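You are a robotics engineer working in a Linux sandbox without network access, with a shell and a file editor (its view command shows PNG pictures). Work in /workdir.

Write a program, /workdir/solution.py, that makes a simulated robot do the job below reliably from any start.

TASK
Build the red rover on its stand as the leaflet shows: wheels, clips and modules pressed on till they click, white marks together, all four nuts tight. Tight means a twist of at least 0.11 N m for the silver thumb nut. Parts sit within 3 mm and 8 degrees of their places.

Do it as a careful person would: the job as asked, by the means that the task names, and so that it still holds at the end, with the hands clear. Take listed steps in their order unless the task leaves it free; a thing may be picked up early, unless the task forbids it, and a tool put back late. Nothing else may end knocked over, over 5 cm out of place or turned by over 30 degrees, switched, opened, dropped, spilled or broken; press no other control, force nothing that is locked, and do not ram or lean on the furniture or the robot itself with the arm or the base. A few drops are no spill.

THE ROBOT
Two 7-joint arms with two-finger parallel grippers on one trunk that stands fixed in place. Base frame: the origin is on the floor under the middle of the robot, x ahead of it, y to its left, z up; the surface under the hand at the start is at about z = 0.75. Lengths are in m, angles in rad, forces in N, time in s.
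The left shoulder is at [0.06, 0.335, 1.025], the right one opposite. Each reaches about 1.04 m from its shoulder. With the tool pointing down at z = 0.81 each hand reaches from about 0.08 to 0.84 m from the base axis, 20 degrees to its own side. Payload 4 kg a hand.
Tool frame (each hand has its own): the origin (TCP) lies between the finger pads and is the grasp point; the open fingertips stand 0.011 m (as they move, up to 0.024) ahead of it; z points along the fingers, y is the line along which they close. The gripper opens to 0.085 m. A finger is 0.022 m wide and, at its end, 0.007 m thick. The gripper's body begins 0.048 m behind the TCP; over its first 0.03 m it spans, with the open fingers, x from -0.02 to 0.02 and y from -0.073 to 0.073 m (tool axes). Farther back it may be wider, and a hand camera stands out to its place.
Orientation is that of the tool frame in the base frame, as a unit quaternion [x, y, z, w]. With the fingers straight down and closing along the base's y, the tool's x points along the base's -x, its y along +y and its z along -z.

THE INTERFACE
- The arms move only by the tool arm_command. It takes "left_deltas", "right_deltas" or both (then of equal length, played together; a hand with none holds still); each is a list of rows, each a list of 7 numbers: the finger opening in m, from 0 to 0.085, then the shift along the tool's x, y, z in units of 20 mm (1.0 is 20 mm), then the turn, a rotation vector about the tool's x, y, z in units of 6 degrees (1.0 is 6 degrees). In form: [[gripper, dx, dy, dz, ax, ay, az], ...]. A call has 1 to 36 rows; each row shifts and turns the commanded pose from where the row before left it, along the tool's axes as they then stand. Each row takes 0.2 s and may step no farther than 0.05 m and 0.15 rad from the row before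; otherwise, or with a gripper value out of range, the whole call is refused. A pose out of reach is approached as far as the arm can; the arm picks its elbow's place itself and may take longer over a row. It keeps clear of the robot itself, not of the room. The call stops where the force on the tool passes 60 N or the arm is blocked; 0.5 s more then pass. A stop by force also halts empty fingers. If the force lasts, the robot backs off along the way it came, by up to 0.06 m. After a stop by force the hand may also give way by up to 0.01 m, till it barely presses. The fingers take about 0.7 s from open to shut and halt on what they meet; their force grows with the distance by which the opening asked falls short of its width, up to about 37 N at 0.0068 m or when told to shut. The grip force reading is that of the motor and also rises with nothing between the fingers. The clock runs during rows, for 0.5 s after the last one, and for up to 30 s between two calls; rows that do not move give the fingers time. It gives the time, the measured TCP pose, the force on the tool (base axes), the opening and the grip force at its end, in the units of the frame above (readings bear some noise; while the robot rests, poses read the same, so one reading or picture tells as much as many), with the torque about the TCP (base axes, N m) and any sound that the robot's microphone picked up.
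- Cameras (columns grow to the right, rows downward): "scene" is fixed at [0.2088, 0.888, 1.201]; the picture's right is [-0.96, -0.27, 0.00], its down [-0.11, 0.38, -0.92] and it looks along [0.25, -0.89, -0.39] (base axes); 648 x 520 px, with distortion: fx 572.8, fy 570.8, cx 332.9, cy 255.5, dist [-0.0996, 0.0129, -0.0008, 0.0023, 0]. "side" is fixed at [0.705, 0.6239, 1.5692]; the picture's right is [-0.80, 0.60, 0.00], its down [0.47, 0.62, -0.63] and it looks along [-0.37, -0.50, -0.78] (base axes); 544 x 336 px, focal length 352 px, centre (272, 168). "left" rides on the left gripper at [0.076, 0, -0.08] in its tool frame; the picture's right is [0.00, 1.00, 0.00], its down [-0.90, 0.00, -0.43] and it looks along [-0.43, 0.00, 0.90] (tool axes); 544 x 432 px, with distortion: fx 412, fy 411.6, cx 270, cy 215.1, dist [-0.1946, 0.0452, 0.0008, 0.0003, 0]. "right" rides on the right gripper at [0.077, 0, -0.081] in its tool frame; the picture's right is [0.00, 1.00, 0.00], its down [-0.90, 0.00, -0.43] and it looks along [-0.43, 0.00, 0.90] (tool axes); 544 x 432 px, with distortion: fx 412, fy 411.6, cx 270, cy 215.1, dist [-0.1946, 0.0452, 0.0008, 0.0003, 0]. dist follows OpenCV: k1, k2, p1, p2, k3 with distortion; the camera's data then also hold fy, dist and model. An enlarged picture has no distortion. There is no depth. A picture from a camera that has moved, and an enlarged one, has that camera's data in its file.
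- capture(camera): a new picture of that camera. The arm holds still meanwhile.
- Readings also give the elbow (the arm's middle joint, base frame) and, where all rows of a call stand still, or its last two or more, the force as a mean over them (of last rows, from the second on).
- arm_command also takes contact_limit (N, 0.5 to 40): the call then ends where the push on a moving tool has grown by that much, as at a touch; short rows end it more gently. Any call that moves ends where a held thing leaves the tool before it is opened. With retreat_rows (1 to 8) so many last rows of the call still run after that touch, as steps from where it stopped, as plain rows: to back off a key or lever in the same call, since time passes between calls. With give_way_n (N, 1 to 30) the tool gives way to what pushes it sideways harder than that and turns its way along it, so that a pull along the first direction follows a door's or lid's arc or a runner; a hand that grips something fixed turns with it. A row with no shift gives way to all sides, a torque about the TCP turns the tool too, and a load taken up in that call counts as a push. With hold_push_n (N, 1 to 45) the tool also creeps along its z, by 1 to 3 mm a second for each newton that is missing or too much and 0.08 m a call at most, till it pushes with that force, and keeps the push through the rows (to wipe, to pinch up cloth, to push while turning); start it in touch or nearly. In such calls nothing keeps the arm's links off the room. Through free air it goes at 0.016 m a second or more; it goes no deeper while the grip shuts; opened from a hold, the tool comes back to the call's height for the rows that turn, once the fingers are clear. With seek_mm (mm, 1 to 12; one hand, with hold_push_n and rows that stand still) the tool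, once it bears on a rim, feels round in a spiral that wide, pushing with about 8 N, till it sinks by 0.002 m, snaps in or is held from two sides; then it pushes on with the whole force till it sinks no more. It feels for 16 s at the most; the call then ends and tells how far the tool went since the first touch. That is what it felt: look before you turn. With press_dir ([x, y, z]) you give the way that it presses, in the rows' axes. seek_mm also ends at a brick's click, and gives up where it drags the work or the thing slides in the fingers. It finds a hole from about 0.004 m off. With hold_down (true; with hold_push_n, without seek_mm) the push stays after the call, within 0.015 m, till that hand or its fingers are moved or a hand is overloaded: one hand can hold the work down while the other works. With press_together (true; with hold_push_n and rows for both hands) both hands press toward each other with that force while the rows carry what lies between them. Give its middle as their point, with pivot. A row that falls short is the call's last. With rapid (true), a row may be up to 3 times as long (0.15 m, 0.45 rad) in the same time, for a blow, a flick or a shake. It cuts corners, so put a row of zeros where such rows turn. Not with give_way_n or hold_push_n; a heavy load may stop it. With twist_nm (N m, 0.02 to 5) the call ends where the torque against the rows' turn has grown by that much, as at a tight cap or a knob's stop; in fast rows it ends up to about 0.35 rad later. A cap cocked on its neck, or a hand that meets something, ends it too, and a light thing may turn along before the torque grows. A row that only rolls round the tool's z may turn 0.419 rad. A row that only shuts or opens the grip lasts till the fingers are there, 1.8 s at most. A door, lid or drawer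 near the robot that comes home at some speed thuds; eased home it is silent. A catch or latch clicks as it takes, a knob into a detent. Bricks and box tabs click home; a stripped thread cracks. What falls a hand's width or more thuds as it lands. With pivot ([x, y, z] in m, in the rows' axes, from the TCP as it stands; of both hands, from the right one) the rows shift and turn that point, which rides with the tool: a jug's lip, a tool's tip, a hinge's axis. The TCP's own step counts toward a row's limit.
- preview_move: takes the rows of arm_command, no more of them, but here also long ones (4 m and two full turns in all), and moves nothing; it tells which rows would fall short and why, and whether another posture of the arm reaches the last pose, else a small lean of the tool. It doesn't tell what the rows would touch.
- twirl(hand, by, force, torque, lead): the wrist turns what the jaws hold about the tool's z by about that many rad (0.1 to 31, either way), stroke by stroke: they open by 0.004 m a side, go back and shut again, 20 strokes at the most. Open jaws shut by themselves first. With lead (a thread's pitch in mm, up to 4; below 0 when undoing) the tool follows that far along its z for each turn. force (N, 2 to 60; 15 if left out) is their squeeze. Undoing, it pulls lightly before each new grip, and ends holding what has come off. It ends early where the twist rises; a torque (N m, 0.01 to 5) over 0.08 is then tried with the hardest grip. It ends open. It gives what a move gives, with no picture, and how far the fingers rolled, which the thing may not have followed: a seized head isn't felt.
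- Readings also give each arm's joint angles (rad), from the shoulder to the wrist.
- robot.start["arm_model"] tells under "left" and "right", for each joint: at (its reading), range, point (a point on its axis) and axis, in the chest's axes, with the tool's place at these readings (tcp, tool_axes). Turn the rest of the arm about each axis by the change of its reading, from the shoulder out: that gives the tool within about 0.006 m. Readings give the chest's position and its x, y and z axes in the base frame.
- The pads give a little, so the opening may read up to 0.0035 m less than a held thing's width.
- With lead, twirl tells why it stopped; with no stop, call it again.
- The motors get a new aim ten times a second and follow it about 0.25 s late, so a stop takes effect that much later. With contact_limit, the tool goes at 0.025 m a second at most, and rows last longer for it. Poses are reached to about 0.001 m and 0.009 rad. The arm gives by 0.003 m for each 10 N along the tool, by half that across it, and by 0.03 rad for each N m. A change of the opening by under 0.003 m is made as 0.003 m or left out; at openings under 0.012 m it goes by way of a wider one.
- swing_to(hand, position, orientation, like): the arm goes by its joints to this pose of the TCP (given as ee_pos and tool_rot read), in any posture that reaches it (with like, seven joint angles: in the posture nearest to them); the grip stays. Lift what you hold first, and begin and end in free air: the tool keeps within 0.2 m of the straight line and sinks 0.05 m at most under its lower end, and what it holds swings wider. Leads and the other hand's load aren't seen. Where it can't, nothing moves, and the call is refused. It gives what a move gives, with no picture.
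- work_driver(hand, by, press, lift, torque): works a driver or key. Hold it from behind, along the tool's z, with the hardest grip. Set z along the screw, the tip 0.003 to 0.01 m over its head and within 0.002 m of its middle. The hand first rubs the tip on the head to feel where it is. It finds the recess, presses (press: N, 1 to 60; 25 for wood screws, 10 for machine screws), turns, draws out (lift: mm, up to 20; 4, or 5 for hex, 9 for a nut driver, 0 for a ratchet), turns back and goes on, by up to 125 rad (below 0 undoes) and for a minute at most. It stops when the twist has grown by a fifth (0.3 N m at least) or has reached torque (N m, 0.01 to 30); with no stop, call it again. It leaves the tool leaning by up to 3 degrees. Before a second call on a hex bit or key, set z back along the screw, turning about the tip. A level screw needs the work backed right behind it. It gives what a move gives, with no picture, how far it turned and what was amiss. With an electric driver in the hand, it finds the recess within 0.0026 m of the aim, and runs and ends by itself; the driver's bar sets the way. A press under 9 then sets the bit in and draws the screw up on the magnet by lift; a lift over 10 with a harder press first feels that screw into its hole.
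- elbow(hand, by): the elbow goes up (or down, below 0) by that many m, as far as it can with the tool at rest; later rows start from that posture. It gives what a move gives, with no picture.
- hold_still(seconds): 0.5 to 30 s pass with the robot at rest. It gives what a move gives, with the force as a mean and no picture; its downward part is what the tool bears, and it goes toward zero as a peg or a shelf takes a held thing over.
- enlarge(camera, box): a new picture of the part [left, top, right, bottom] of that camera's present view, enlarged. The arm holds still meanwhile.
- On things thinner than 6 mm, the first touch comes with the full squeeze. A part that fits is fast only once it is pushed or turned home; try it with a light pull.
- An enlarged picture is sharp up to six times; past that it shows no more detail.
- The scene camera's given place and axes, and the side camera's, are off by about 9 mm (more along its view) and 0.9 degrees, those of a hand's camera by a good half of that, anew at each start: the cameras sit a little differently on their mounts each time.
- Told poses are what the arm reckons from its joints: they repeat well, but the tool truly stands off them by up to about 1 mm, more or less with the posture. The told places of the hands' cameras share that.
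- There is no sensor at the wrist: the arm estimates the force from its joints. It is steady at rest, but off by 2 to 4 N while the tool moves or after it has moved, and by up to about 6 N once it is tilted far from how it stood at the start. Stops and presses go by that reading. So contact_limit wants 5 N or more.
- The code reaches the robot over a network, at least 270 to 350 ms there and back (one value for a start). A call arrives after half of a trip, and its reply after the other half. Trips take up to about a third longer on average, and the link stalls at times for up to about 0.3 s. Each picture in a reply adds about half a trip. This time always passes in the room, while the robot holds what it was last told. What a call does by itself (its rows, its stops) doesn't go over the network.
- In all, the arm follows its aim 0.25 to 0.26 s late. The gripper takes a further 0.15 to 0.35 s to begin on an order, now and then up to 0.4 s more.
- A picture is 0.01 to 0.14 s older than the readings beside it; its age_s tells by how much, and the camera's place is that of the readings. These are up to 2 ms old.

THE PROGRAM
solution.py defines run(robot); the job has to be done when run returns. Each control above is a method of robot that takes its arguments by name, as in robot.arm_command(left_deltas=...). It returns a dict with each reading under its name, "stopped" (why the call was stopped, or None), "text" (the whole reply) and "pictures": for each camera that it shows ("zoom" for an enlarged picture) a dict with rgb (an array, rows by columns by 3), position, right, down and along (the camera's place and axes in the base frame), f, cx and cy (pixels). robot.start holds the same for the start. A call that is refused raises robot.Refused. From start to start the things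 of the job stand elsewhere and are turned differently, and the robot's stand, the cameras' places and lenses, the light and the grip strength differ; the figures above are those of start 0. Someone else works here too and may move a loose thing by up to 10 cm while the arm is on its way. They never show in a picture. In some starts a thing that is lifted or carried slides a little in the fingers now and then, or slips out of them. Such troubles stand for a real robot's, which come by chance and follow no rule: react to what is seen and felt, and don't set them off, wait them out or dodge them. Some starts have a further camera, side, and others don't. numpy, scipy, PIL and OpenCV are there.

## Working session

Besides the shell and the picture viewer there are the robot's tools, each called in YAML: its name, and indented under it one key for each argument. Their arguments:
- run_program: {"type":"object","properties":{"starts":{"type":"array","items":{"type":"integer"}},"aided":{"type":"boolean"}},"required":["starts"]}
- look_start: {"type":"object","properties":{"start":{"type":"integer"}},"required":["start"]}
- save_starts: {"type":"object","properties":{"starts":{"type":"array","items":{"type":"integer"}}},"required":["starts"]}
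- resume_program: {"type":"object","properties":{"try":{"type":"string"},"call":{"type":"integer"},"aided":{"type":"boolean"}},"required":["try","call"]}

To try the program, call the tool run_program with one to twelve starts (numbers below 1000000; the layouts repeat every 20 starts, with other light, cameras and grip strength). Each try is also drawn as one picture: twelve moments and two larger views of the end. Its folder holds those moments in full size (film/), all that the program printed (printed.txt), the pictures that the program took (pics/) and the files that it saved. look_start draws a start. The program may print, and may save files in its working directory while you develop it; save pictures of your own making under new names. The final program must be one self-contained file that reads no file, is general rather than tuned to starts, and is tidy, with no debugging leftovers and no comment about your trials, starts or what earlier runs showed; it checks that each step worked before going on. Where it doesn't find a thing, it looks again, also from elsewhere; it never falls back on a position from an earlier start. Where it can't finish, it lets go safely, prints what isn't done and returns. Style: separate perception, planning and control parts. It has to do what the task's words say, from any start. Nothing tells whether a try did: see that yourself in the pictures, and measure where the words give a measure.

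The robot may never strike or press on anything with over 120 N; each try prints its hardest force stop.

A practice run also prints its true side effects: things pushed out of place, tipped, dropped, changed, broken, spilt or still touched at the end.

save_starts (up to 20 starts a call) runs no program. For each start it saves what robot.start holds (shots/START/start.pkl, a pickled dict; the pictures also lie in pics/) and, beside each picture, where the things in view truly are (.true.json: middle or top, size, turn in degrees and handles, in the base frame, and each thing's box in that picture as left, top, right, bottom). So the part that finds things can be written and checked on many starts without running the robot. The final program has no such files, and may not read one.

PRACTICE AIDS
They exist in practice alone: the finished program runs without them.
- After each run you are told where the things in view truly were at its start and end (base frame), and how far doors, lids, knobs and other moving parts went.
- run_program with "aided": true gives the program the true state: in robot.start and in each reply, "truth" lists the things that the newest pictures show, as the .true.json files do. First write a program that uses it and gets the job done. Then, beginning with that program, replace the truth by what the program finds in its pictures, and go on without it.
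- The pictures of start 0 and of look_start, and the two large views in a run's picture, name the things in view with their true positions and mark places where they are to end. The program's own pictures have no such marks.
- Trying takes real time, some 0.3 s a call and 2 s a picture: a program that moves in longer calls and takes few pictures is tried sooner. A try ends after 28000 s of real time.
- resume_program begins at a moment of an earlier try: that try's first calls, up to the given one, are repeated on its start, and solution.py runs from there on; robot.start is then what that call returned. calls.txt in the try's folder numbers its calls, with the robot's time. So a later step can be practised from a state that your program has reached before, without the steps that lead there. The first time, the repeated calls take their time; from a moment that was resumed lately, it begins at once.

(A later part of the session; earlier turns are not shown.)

```bash
cd /workdir && wc -l src/*.py && ls runs | tail -30
```

```text
   232 src/a_base.py
   309 src/b_models.py
   352 src/c_vision.py
   451 src/d_search.py
   189 src/e_kinematics.py
   329 src/f_grips.py
   153 src/g_arm.py
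   143 src/h_scout.py
   389 src/i_builder.py
  2547 total
021_start17
021_start18
021_start19
021_start21
021_start22
021_start23
022_start31
022_start32
022_start33
022_start34
022_start35
022_start36
022_start37
022_start39
022_start41
022_start42
022_start43
022_start44
024_start31
024_start32
024_start33
024_start34
024_start35
024_start36
024_start37
024_start39
024_start41
024_start42
024_start43
024_start44
```

```bash
cd /workdir && cat src/i_builder.py
```

```text
from h_scout import *


# ======================================================================================
# Control: putting a held part into its seat
# ======================================================================================

class Fitting:
    """Brings the part in an arm's fingers to its seat and makes it fast there."""

    TRIES = 4
    TOUCH, LIGHT_PUSH, PUSHES, HOLD_DOWN = 10, 12, (22, 34, 45), 40
    HOME, ENTERED, NEARLY_ENTERED, OVERRUN, RIM = 2 * MM, 2.8 * MM, 4.8 * MM, -5 * MM, 2.5 * MM
    ON_THREAD, PITCH_MM, RUN_DOWN, TIGHT, SQUEEZE = 6.5 * MM, 0.8, 30, 0.2, 15

    def __init__(self, scout, arm, move):
        self.scout, self.arm, self.helper, self.load = scout, arm, scout.other(arm), arm.load
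        self.seat, self.grip, self.opening, self.feeling = move.seat, move.grip, move.openings[1], False
        self.way = scout.bench.chassis[:3, :3] @ move.seat.way
        self.begun = scout.bench.has_entered(move.seat, move.start)
        self.goal = scout.bench.nearest_place(move.seat, move.start) if self.begun else move.goal

    @property
    def tool(self):
        """Where the hand stands when the part is home."""
        return self.goal @ inv(self.load.T)

    @property
    def entry(self):
        return shifted(self.tool, -self.way * (RUN_UP + self.seat.depth))

    @property
    def missing(self):
        return (self.tool[:3, 3] - self.arm.T[:3, 3]) @ self.way

    @property
    def astray(self):
        return np.linalg.norm(cross(self.tool[:3, 3] - self.arm.T[:3, 3], self.way)) > self.NEARLY_ENTERED

    def carry_out(self):
        """A part that was taken up in its seat may be fast there, so it is not lifted off first."""
        if not self.begun:
            self.arm.travel(shifted(self.entry, 0.03 * Z), self.scout.relief())
        if not (self.begun and self.seat.fixing == SCREWED):
            with self.chassis_held() if self.seat.steadied else contextlib.nullcontext():
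                self.insert()
        if self.seat.fixing == SCREWED:
            self.tighten()

    def insert(self):
        """The first try goes by sight alone; the later ones also feel for the opening."""
        arm, go_in = self.arm, {LAID: self.lay, PRESSED: self.press, SCREWED: self.set_on_thread}[self.seat.fixing]
        arm.clicked = False
        if self.begun and go_in():
            return
        for attempt in range(self.TRIES):
            if self.begun or attempt:
                self.draw_back()
            else:
                self.line_up()
            self.line_up()
            self.feeling = attempt > 0
            if go_in():
                return
            if arm.popped:
                break
        self.draw_back()
        raise Setback(f"the {self.seat.kind.name} would not go in")

    def draw_back(self):
        self.arm.move(shifted(self.arm.T, self.way * ((self.entry[:3, 3] - self.arm.T[:3, 3]) @ self.way)))

    @contextlib.contextmanager
    def chassis_held(self):
        """The other hand holds the rover down on its stand meanwhile."""
        helper, hand = self.helper, self.arm.solids() + hand_solids(self.arm.span, self.tool)
        goal = self.scout.planner.holding_pose(helper.chain, hand)
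        if goal is None:
            raise Setback("the rover cannot be held down")
        helper.set_fingers(0)
        helper.travel(shifted(goal, HOVER * Z), self.scout.relief(hand))
        try:
            if helper.move(shifted(goal, 0.015 * Z)):
                raise Setback("the rover cannot be held down")
            helper.move(shifted(goal, -3 * MM * Z), contact_limit=self.TOUCH)
            helper.press(helper.aim(-Z - 0.35 * self.seat.sideways * self.way), self.HOLD_DOWN, 8, hold_down=True)
            yield
        finally:
            helper.relax()
            helper.rise(HOVER)
            self.scout.park(helper, hand)

    def line_up(self):
        """Look at the held part and at its seat, and bring the one before the other."""
        arm, load = self.arm, self.load
        view = arm.capture()
        _, T = sight_held(self.seat.kind, arm.T @ load.T, view, arm.T)
        load.T = inv(arm.T) @ T
        self.goal = seen_seat(self.seat, self.goal, view, self.scout.bench,
                              [(self.seat.kind.solid, T), *self.helper.solids()])
        shift, angle = gap_between(arm.T, self.entry)
        if shift > 0.7 * MM or angle > 0.008:
            if arm.move(*([shifted(self.entry, 0.015 * Z)] if shift > 0.02 else []), self.entry):
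                raise Setback(f"the {arm.side} arm was stopped before the seat")

    def within(self, depth):
        return self.missing < depth or self.arm.clicked

    def slide_in(self, depth):
        """Go on, with a light push where the part catches, till it is within `depth` of home or goes no farther."""
        arm, before = self.arm, math.inf
        while not (self.within(depth) or arm.popped) and self.missing < before - 2 * MM:
            before = self.missing
            arm.move(shifted(arm.T, (self.missing + MM) * self.way), contact_limit=self.TOUCH)
            if not self.within(depth):
                arm.press(self.way, self.LIGHT_PUSH, 3)
                arm.relax()

    def feed(self, depth):
        """Slide the part in, feeling for the opening where it meets a rim.

        Feeling round with a wheel that is on its shaft already would lever the motor out.
        """
        self.slide_in(depth)
        for _ in range(2 * self.feeling):
            before = self.missing
            if self.within(depth) or self.arm.popped or (self.seat.sideways and before < self.seat.depth - self.RIM):
                break
            self.arm.press(self.way, self.LIGHT_PUSH, 3, seek_mm=3)
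            self.arm.relax()
            if self.missing > before - MM:
                break
            self.slide_in(depth)
        return self.within(depth)

    def lay(self):
        return self.feed(self.HOME) and not self.astray

    def press(self):
        """Press the part on till it clicks; one that has done so before may have stayed fast."""
        arm, part = self.arm, self.load.part
        if self.feed(self.ENTERED) or self.missing < self.NEARLY_ENTERED:
            self.push()
            if not (arm.clicked or arm.popped or self.seat.sideways) and self.missing < self.ENTERED:
                self.push_with_fingertips()
        part.clicked = arm.clicked or (part.clicked and self.missing < self.HOME)
        if not (part.clicked or arm.load):
            arm.rise(HOVER)
            raise Setback(f"the {part.kind.name} did not click")
        return part.clicked

    def push(self):
        """Push ever harder till the part clicks, and once more should it spring out again."""
        arm = self.arm
        for _ in range(3):
            for force in self.PUSHES:
                if not (self.within(self.OVERRUN) or arm.popped):
                    arm.press(arm.aim(self.way), force, 6)
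            arm.relax()
            if not (arm.clicked and arm.popped):
                return
            arm.clicked = arm.popped = False

    def push_with_fingertips(self):
        """Let go of the part, in case the fingers bear on something beside it, and push on its top."""
        arm, solid, R = self.arm, self.seat.kind.solid, self.arm.T[:3, :3]
        top = apply(self.goal, solid.tops(np.eye(4), [0], [0]).item() * Z)
        touch = pose(top - R @ [8 * MM * np.clip(-10 * R[2, 0], -1, 1), 0, fingertip(0)], R)
        if self.scout.relief().hand_room(0, touch)[0] < 0:
            return
        arm.unload()
        self.load.T = inv(touch) @ self.goal
        arm.set_fingers(self.opening)
        arm.rise(0.045)
        arm.set_fingers(0)
        if not arm.move(shifted(touch, 8 * MM * Z), contact_limit=self.TOUCH):
            arm.move(touch, contact_limit=self.TOUCH)
            self.push()

    def set_on_thread(self):
        on = self.feed(self.ON_THREAD)
        self.arm.relax()
        return on

    def tighten(self):
        """Take the nut anew, squarely over its stud, and run it down till it takes the twist that makes it tight."""
        arm, square, rolled, resisted = self.arm, shifted(self.goal @ self.grip, -1.5 * MM * self.way), 0.0, 0
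        arm.unload()
        arm.set_fingers(self.load.width + 8 * MM)
        while rolled < 2 * self.RUN_DOWN:
            upright = Rotation.align_vectors([square[:3, 2]], [arm.T[:3, 2]])[0].as_matrix() @ arm.T[:3, :3]
            arm.move(pose(square[:3, 3], upright))
            stopped, angle = arm.twirl(by=31, force=self.SQUEEZE, torque=self.TIGHT, lead=self.PITCH_MM)
            rolled, resisted = rolled + max(angle, 1), resisted + 1 if stopped and "torque asked" in stopped else 0
            if resisted > (rolled < self.RUN_DOWN):
                return
            if arm.width < self.load.width:
                break
        arm.set_fingers(self.load.width + 8 * MM)
        arm.rise(HOVER)
        self.load.part.lose()
        raise Setback("the nut did not come tight")


# ======================================================================================
# Control: building the rover
# ======================================================================================

class Builder:
    TOUCH = 8
    MOVES_A_PART, SPARE_MOVES = 4, 8
    CLEAR, SEATED = 0.42, 0.25

    def __init__(self, robot):
        self.scout, self.steps = Scout(robot), leaflet_steps()

    @property
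    def bench(self):
        return self.scout.bench

    def open_seats(self, step):
        return [seat for seat in step if not (self.bench and self.bench.filling(seat))]

    def build(self):
        if self.scout.planner is None:
            self.scout.survey()
        moves = collections.Counter()
        while step := next(filter(self.open_seats, self.steps), None):
            moves[step[0]] += 1
            if moves[step[0]] > self.MOVES_A_PART * len(step) + self.SPARE_MOVES:
                raise Setback(f"the {self.open_seats(step)[0].kind.name} could not be fitted")
            try:
                self.advance(self.open_seats(step))
            except Setback as setback:
                self.report(setback)

    def report(self, setback):
        print(f"Trying again: {setback}.")

    def advance(self, seats):
        """Make one move toward filling these seats."""
        wanted = [part for part in self.bench.parts if not part.seat and any(seat.kind is part.kind for seat in seats)]
        for part in wanted:
            if part.T is None:
                self.scout.find_again(part, seats)
        move = self.scout.planner.next_move(seats)
        if move.cost == math.inf:
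            for part in wanted:
                part.lose()
            raise Setback(f"no way was found to fit the {seats[0].kind.name}")
        arm = self.scout.arms[move.hand]
        self.scout.make_way(arm)
        if self.pick(arm, move):
            arm.popped = False
            try:
                self.deliver(arm, move)
            except Setback as setback:
                if not isinstance(setback, Slipped):
                    move.part.failed_grips.append(move.grip)
                self.empty_hand(arm, move)
                raise
            finally:
                if arm.popped:
                    self.doubt_nearest(move)

    def doubt_nearest(self, move):
        """Something has come loose near the move's goal: have what had clicked there pressed home again."""
        pressed = [part for part in self.bench.parts if part.seat and part.seat.fixing == PRESSED]
        pressed.sort(key=lambda part: np.linalg.norm(part.middle - move.goal[:3, 3]))
        for part in pressed[:2 if move.part.seat and move.seat.sideways else 1]:
            part.seat = None

    def pick(self, arm, move):
        """Take the part; False if it has turned out to lie otherwise than was planned for."""
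        part, planned = move.part, move.start @ move.grip
        arm.set_fingers(FULLY_OPEN)
        arm.travel(shifted(planned, HOVER * Z), self.scout.relief())
        others = self.bench.things(but=part)
        score, found = sight(part.kind, move.start, arm.capture(), self.bench, others)
        if score < BELIEVED:
            self.bench.letdowns.append((part.kind, part.middle))
        if score < (BELIEVED if part.sought else self.CLEAR):
            part.lose()
            raise Setback(f"the {part.kind.name} is not where it was")
        part.T, tool = found, found @ move.grip
        shift, angle = gap_between(planned, tool)
        if shift > 5 * MM or angle > 10 * DEG or self.scout.planner.relief(others).hand_room(move.openings[0], tool)[0] < 0:
            return False
        arm.set_fingers(move.openings[0])
        stopped = arm.move(shifted(tool, 0.05 * Z)) or arm.move(tool, contact_limit=self.TOUCH)
        if not stopped:
            arm.set_fingers(0)
        if stopped or not -3.5 * MM < arm.width - move.width < 2 * MM:
            part.failed_grips.append(move.grip)
            arm.set_fingers(move.openings[0])
            arm.rise(HOVER)
            part.lose()
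            raise Setback(f"the {part.kind.name} could not be gripped")
        held = inv(move.grip)
        arm.load = Load(part, nudged(held, twist_between(held, inv(arm.T) @ found) * [1, 0, 1, 0, 1, 0]), move.width)
        move.start = found
        part.take()
        return True

    def deliver(self, arm, move):
        """Bring the held part to its seat, or to the spot where it is to be gripped anew."""
        if move.seat is None:
            self.put_down(arm, move.goal, move.openings[1])
        else:
            Fitting(self.scout, arm, move).carry_out()
            self.release(arm, move.openings[1])
            self.inspect(arm, move.part, move.seat)

    def put_down(self, arm, goal, opening):
        load = arm.load
        arm.travel(shifted(goal @ inv(load.T), 0.045 * Z), self.scout.relief())
        _, T = sight_held(load.part.kind, arm.T @ load.T, arm.capture(), arm.T)
        load.T = inv(arm.T) @ T
        tool = goal @ inv(load.T)
        arm.move(shifted(tool, 0.035 * Z), shifted(tool, -0.5 * MM * Z), contact_limit=self.TOUCH)
        blocked = arm.T[2, 3] - tool[2, 3] > 6 * MM
        self.release(arm, opening)
        if blocked:
            load.part.lose()

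    def release(self, arm, opening):
        if arm.load:
            arm.unload()
            arm.set_fingers(opening)
        arm.rise(HOVER)

    def empty_hand(self, arm, move):
        """After a setback, put the part back where it was taken from, unless it has fallen already."""
        try:
            if arm.load:
                arm.rest(1)
                self.put_down(arm, move.start, move.openings[0])
        except Slipped:
            arm.unload().lose()
            arm.rise(0.04)
        except Setback:
            self.let_go(arm)
            move.part.lose()

    def inspect(self, arm, part, seat):
        """Make sure by pictures that the part sits in its seat; one that has clicked or come tight is fast there."""
        arm.set_fingers(FULLY_OPEN)
        seen = self.shown_seated(part, seat, [arm.capture()]) or self.shown_seated(
            part, seat, self.scout.look_round(part.middle, 0.25, 30, (0, -180)))
        if not seen and seat.fixing == LAID:
            part.lose()
            raise Setback(f"the {part.kind.name} is not in its seat")
        if not seen:
            print(f"The {part.kind.name} is fast, but the pictures do not show it well.")
        part.T, part.seat = self.bench.place_of(seat), seat

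    def shown_seated(self, part, seat, views):
        if not views:
            return False
        self.bench.shift_tray(tray_motion(views, self.bench))
        return seen_in_seat(seat, views, self.bench, self.bench.things(but=part))[0] > self.SEATED

    def finish(self):
        """Leave both hands empty and clear of the work, and say what is left to do."""
        for arm in sorted(self.scout.arms, key=lambda arm: arm.load is None):
            try:
                if arm.load:
                    self.let_go(arm)
                self.scout.park(arm)
            except Setback as setback:
                print(f"The {arm.side} hand is not parked: {setback}.")
        missing = [seat.kind.name for step in self.steps for seat in self.open_seats(step)]
        print("Not fitted: " + ", ".join(missing) + "." if missing else "The rover is built.")

    def let_go(self, arm):
        """Lower the held part onto whatever is under it and open the fingers."""
        opening = min(FULLY_OPEN, arm.load.width + 8 * MM)
        with contextlib.suppress(Slipped):
            arm.move(shifted(arm.T, (self.bench.ground(arm.T[:3, 3]) - arm.T[2, 3]) * Z), contact_limit=self.TOUCH)
        self.release(arm, opening)


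def run(robot):
    builder = Builder(robot)
    try:
        builder.build()
    except Setback as setback:
        print(f"Giving up: {setback}.")
    builder.finish()
```

```bash
cd /workdir && cat src/g_arm.py src/h_scout.py
```

```text
from f_grips import *


# ======================================================================================
# Control: one arm and its camera
# ======================================================================================

class Setback(Exception):
    """A step did not go as planned."""


class Refusal(Setback):
    """The robot would not take a command."""


class Slipped(Setback):
    """The part has left the fingers."""


@dataclass
class Load:
    """A part in the fingers, its pose in the tool frame and the width by which it is held."""
    part: Part
    T: np.ndarray
    width: float


class Arm:
    LONGEST_CALL = 36

    def __init__(self, robot, side):
        self.robot, self.side = robot, side
        self.outward = Y if side == "left" else -Y
        start = robot.start
        self.chain = Chain(start["arm_model"][side], pose(start["chest position"], np.transpose(start["chest axes"])))
        self.correction, self.bias = np.eye(4), np.zeros(3)
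        self.opening, self.load, self.parked = FULLY_OPEN, None, False
        self.clicked = self.popped = False
        self.note(start)

    def note(self, reply):
        """Take in the readings of a reply; returns why its call was stopped, or None."""
        self.reply = reply
        self.T = pose(self.reading("ee_pos") + self.bias, Rotation.from_quat(self.reading("tool_rot")).as_matrix())
        self.q, self.width = self.reading("joint angles"), float(self.reading("grip_width"))
        self.clicked |= bool(re.search(r"heard:.*(snap|click)", reply["text"]))
        self.popped |= bool(re.search(r"heard:.*pop", reply["text"]))
        if self.load and self.width < self.load.width - 6 * MM:
            raise Slipped(f"the {self.load.part.kind.name} has left the fingers")
        return reply["stopped"]

    def reading(self, name):
        return np.array(self.reply[f"{self.side}_{name}"])

    @property
    def span(self):
        """How far apart the fingers truly stand."""
        return self.load.width if self.load else min(self.width, FULLY_OPEN)

    def command(self, control, **arguments):
        try:
            return self.note(getattr(self.robot, control)(**arguments))
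        except self.robot.Refused as refusal:
            raise Refusal(f"{control} was refused for the {self.side} arm: {refusal}") from None

    def play(self, rows, **options):
        return self.command("arm_command", **{f"{self.side}_deltas": rows}, **options)

    def move(self, *goals, **options):
        """Go straight through these poses; returns why it was stopped, or None."""
        path = [T for A, B in zip([self.T, *goals], goals) for T in straight(A, B)]
        steps = [inv(A) @ B for A, B in zip([self.T, *path], path)]
        rows = [[self.opening, *(step[:3, 3] / 0.02).tolist(), *(rotvec(step) / (6 * DEG)).tolist()] for step in steps]
        for first in range(0, len(rows), self.LONGEST_CALL):
            if self.play(rows[first:first + self.LONGEST_CALL], **options):
                break
        return self.reply["stopped"]

    def rise(self, height):
        return self.move(shifted(self.T, height * Z))

    def stay(self, count=1, **options):
        return self.play([[self.opening, 0, 0, 0, 0, 0, 0]] * count, **options)

    def rest(self, seconds=0.5):
        self.command("hold_still", seconds=seconds)

    def relax(self):
        """Stop pushing: make the pose that the hand has the one that it aims at."""
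        self.swing(self.T, self.q, splits=0)

    def set_fingers(self, opening):
        if abs(opening - self.opening) > 1e-4:
            self.opening = float(opening)
            self.stay()

    def press(self, way, force, count, **options):
        """Push along a direction of the base frame with this force for so many rows."""
        return self.stay(count, hold_push_n=force, press_dir=(way @ self.T[:3, :3]).tolist(), **options)

    def aim(self, way):
        """How to press so that a firm push acts along `way`: an arm that bears down also shoves outward."""
        return unit(way + 0.2 * way[2] * unit((self.T[:3, 3] - self.chain.points[1]) * (1, 1, 0)))

    def twirl(self, **how):
        """Turn what is between the fingers; returns why that ended, or None, and how far they have rolled."""
        stopped = self.command("twirl", hand=self.side, **how)
        self.opening = min(self.width, FULLY_OPEN)
        rolled = re.search(r"fingers rolled: *(-?[\d.]+)", self.reply["text"])
        return stopped, float(rolled[1]) if rolled else 0.0

    def unload(self):
        """Take the held part to be lying where the hand has it; returns the part."""
        load, self.load = self.load, None
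        load.part.put(self.T @ load.T)
        return load.part

    def swing(self, goal, posture, splits=2):
        """Go by the joints, in halves where the whole way is refused."""
        try:
            return self.command("swing_to", hand=self.side, position=(goal[:3, 3] - self.bias).tolist(),
                                orientation=Rotation.from_matrix(goal[:3, :3]).as_quat().tolist(), like=posture.tolist())
        except Refusal:
            if not splits:
                raise
        halfway = (self.q + posture) / 2
        return (self.swing(shifted(self.chain.forward(halfway)[0][0], self.bias), halfway, splits - 1)
                or self.swing(goal, posture, splits - 1))

    def solids(self):
        return hand_solids(self.span, self.T)

    def way_to(self, goal, relief):
        load = apply(self.load.T, self.load.part.kind.solid.skin(5 * MM)) if self.load else None
        return route(self.chain, self.T, self.q, goal, relief, self.span, load)

    def travel(self, goal, relief, stops=None):
        """Go to a pose over the top of everything."""
        stops = stops or self.way_to(goal, relief)
        if not stops:
            raise Setback(f"the {self.side} arm has no free way")
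        self.parked = False
        stopped = ((not np.allclose(stops[0], self.T) and self.move(stops[0]))
                   or any(self.swing(stop, self.chain.solve(stop)[0][0]) for stop in stops[1:])
                   or (not np.allclose(stops[-1], goal) and self.move(goal)))
        if stopped:
            raise Setback(f"the {self.side} arm was stopped on its way: {self.reply['stopped']}")

    def capture(self):
        self.rest()
        picture = self.robot.capture(camera=self.side)["pictures"][self.side]
        self.T[:3, :3] = (View(picture).told @ inv(CAMERA_IN_TOOL))[:3, :3]
        return View(picture, apply(self.T, CAMERA_IN_TOOL[:3, 3]), self.correction, self.solids()[:1])
from g_arm import *


# ======================================================================================
# Control: looking round
# ======================================================================================

class Scout:
    """Moves the hands' cameras about and keeps the picture of the bench up to date."""

    CALIBRATION_VIEWS = {"right": ((0, 25), (-90, 25), (-180, 25), (-270, 65)),
                         "left": ((-90, 65), (0, 25), (-180, 25), (-270, 25))}
    SURVEY_VIEWS = [(-0.02, y, -180) for y in (0.1, 0.28, 0.44)] + [(0.11, y, 0) for y in (0.44, 0.28, 0.1)]
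    UNSEEN = Solid([box((-400, 400), (-900, 900), (-100, 90), BARE), box((190, 400), (-900, 900), (0, 220), BARE)])

    def __init__(self, robot):
        self.robot = robot
        self.arms = [Arm(robot, side) for side in ("right", "left")]
        self.bench = self.planner = None
        self.centre = red_spot([View(picture) for picture in robot.start["pictures"].values()])

    def relief(self, extra=()):
        if self.planner is None:
            return Relief([(self.UNSEEN, pose(self.centre))], self.centre[2])
        return self.planner.relief([*self.bench.things(), *extra])

    def park(self, arm, extra=()):
        if not arm.parked:
            yaw = -100 * DEG if arm.side == "left" else -170 * DEG
            arm.travel(pose([0.3, 0, 1.1] + 0.55 * arm.outward, upright_tool(yaw)), self.relief(extra))
            arm.parked = True

    def other(self, arm):
        return self.arms[arm is self.arms[0]]

    def make_way(self, arm):
        self.park(self.other(arm))

    def look_at(self, arm, point, distance, yaw, slant):
        """A picture of a point from about the wanted side; a list, as there may be no way to get one."""
        self.make_way(arm)
        arm.set_fingers(FULLY_OPEN)
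        relief = self.relief()
        for goal in viewpoints(arm.chain, point, distance, yaw * DEG, slant * DEG)[:40]:
            way = relief.hand_room(FULLY_OPEN, goal)[0] >= WIDE_BERTH and arm.way_to(goal, relief)
            if way:
                arm.travel(goal, relief, way)
                return [arm.capture()]
        return []

    def calibrate_on_chassis(self, arm):
        """Find the chassis and, by it, the true seat of the hand's camera; returns the pictures."""
        views, chassis = [], self.bench and self.bench.chassis
        for yaw, slant in self.CALIBRATION_VIEWS[arm.side]:
            views += self.look_at(arm, self.centre, 0.32, yaw, slant)
            if chassis is None and views:
                score, found = find_chassis(views[-1], self.centre)
                if score > BELIEVED:
                    chassis, self.centre = pose(found[:3, 3], rot(heading(found) * Z)), found[:3, 3]
        if chassis is None:
            raise Setback("the chassis was not found")
        pads = pad_view(views)
        mount = rough_mount(pads)
        for view in views:
            view.T = view.told @ mount
        chassis = fit_pose(CHASSIS, chassis, views, spread([0.02, 0.02, 0.01], [0.002, 0.002, 0.1]), 0.01)
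        chassis, arm.correction = calibrate(views, pads, chassis, mount)
        if joint_support(CHASSIS, chassis, views) < BELIEVED:
            raise Setback(f"the {arm.side} camera could not be calibrated")
        self.bench = self.bench or Bench(chassis)
        offset = self.bench.chassis[:3, 3] - chassis[:3, 3]
        arm.bias, arm.T = arm.bias + offset, shifted(arm.T, offset)
        for view in views:
            view.T = shifted(view.T, offset)
        return views

    def scan_side(self, arm):
        """Pictures of the half of the bench that lies on this arm's side."""
        return [view for ahead, aside, yaw in self.SURVEY_VIEWS for view in
                self.look_at(arm, self.centre + [ahead, 0, -0.025] + aside * arm.outward, 0.38, yaw, 20)]

    def survey(self):
        views = []
        for arm in self.arms:
            views += self.calibrate_on_chassis(arm) + self.scan_side(arm)
            if self.bench.leaflet is None:
                views += self.look_at(arm, self.centre + [0.22, -0.03, 0.08], 0.5, 0, 55)
                self.bench.leaflet = find_leaflet(views, self.bench)[1]
        self.planner = Planner(self.bench, [arm.chain for arm in self.arms])
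        for any_rest, kind in itertools.product((False, True), KIT):
            self.identify(kind, [dict(views=views, centre=self.centre, radius=1.0, any_rest=any_rest)])

    def identify(self, kind, searches, least=BELIEVED):
        """Give the parts of this kind that have no place yet the places that the searches bear out best."""
        missing, fits = [part for part in self.bench.parts if part.kind is kind and part.T is None and not part.held], []
        for search in searches if missing else ():
            fits = apart(fits + find_parts(kind, len(missing), bench=self.bench, **search), kind.solid, [], len(missing))
            if len(fits) == len(missing) and fits[-1][0] > FOUND:
                break
        for part, (score, T) in zip(missing, fits):
            if score > least:
                part.T = T

    def look_round(self, point, distance, slant, yaws):
        """Pictures of a point from several sides, by the hand that is better placed for it."""
        arm = self.arms[int(point[1] > (0.15 if self.arms[1].parked else -0.15))]
        return [view for yaw in yaws for view in self.look_at(arm, point, distance, yaw, slant)]

    def find_in_seats(self, part, seats, views):
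        """Give a lost part its place, if it has stayed on one of these seats."""
        others = self.bench.things()
        fits = [seen_in_seat(seat, views, self.bench, others, raised) for seat in seats if seat.kind is part.kind
                for raised in np.arange(0, min(seat.depth, 0.023) + MM, 2.5 * MM)]
        score, T = best_of(fits)
        if score > 1.2 * BELIEVED and not any(overlaps(part.kind.solid, T, other.kind.solid, other.T)
                                              for other in self.bench.loose()):
            part.T = T

    def searches_round(self, point, radius, views):
        """Searches for a part near a point: lying as usual, lying anyhow, and fallen onto the rover."""
        searches = [dict(views=views, centre=point, radius=radius, any_rest=any_rest) for any_rest in (False, True)]
        top = self.bench.top()[1][:3, 3]
        if np.linalg.norm((point - top)[:2]) < radius + 0.06:
            searches.append(dict(views=views, centre=top, radius=0.11, any_rest=True,
                                 levels=top[2] + np.arange(0, 50, 7) * MM))
        return searches

    def searches_everywhere(self, views):
        yield from self.searches_round(self.centre, 1.0, views + [view for arm in self.arms for view in self.scan_side(arm)])

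    def find_again(self, part, seats):
        """Look for a part that is not where it was, first round that place, and for neighbours that have moved too."""
        bench, views, nearby, part.sought = self.bench, [], [], True
        if part.last_seen is not None:
            point = np.r_[part.last_seen[:2], bench.ground(part.last_seen)]
            views = self.look_round(point, 0.38, 18, (0, -90, -180))
            nearby = self.searches_round(point, 0.14, views)
            for other in bench.loose():
                if np.linalg.norm(other.middle - point) < 0.16 and has_gone(other, views, bench):
                    other.lose()
                    self.identify(other.kind, nearby[:2], FOUND)
            self.find_in_seats(part, seats, views)
        self.identify(part.kind, itertools.chain(nearby, self.searches_everywhere(views)))
```

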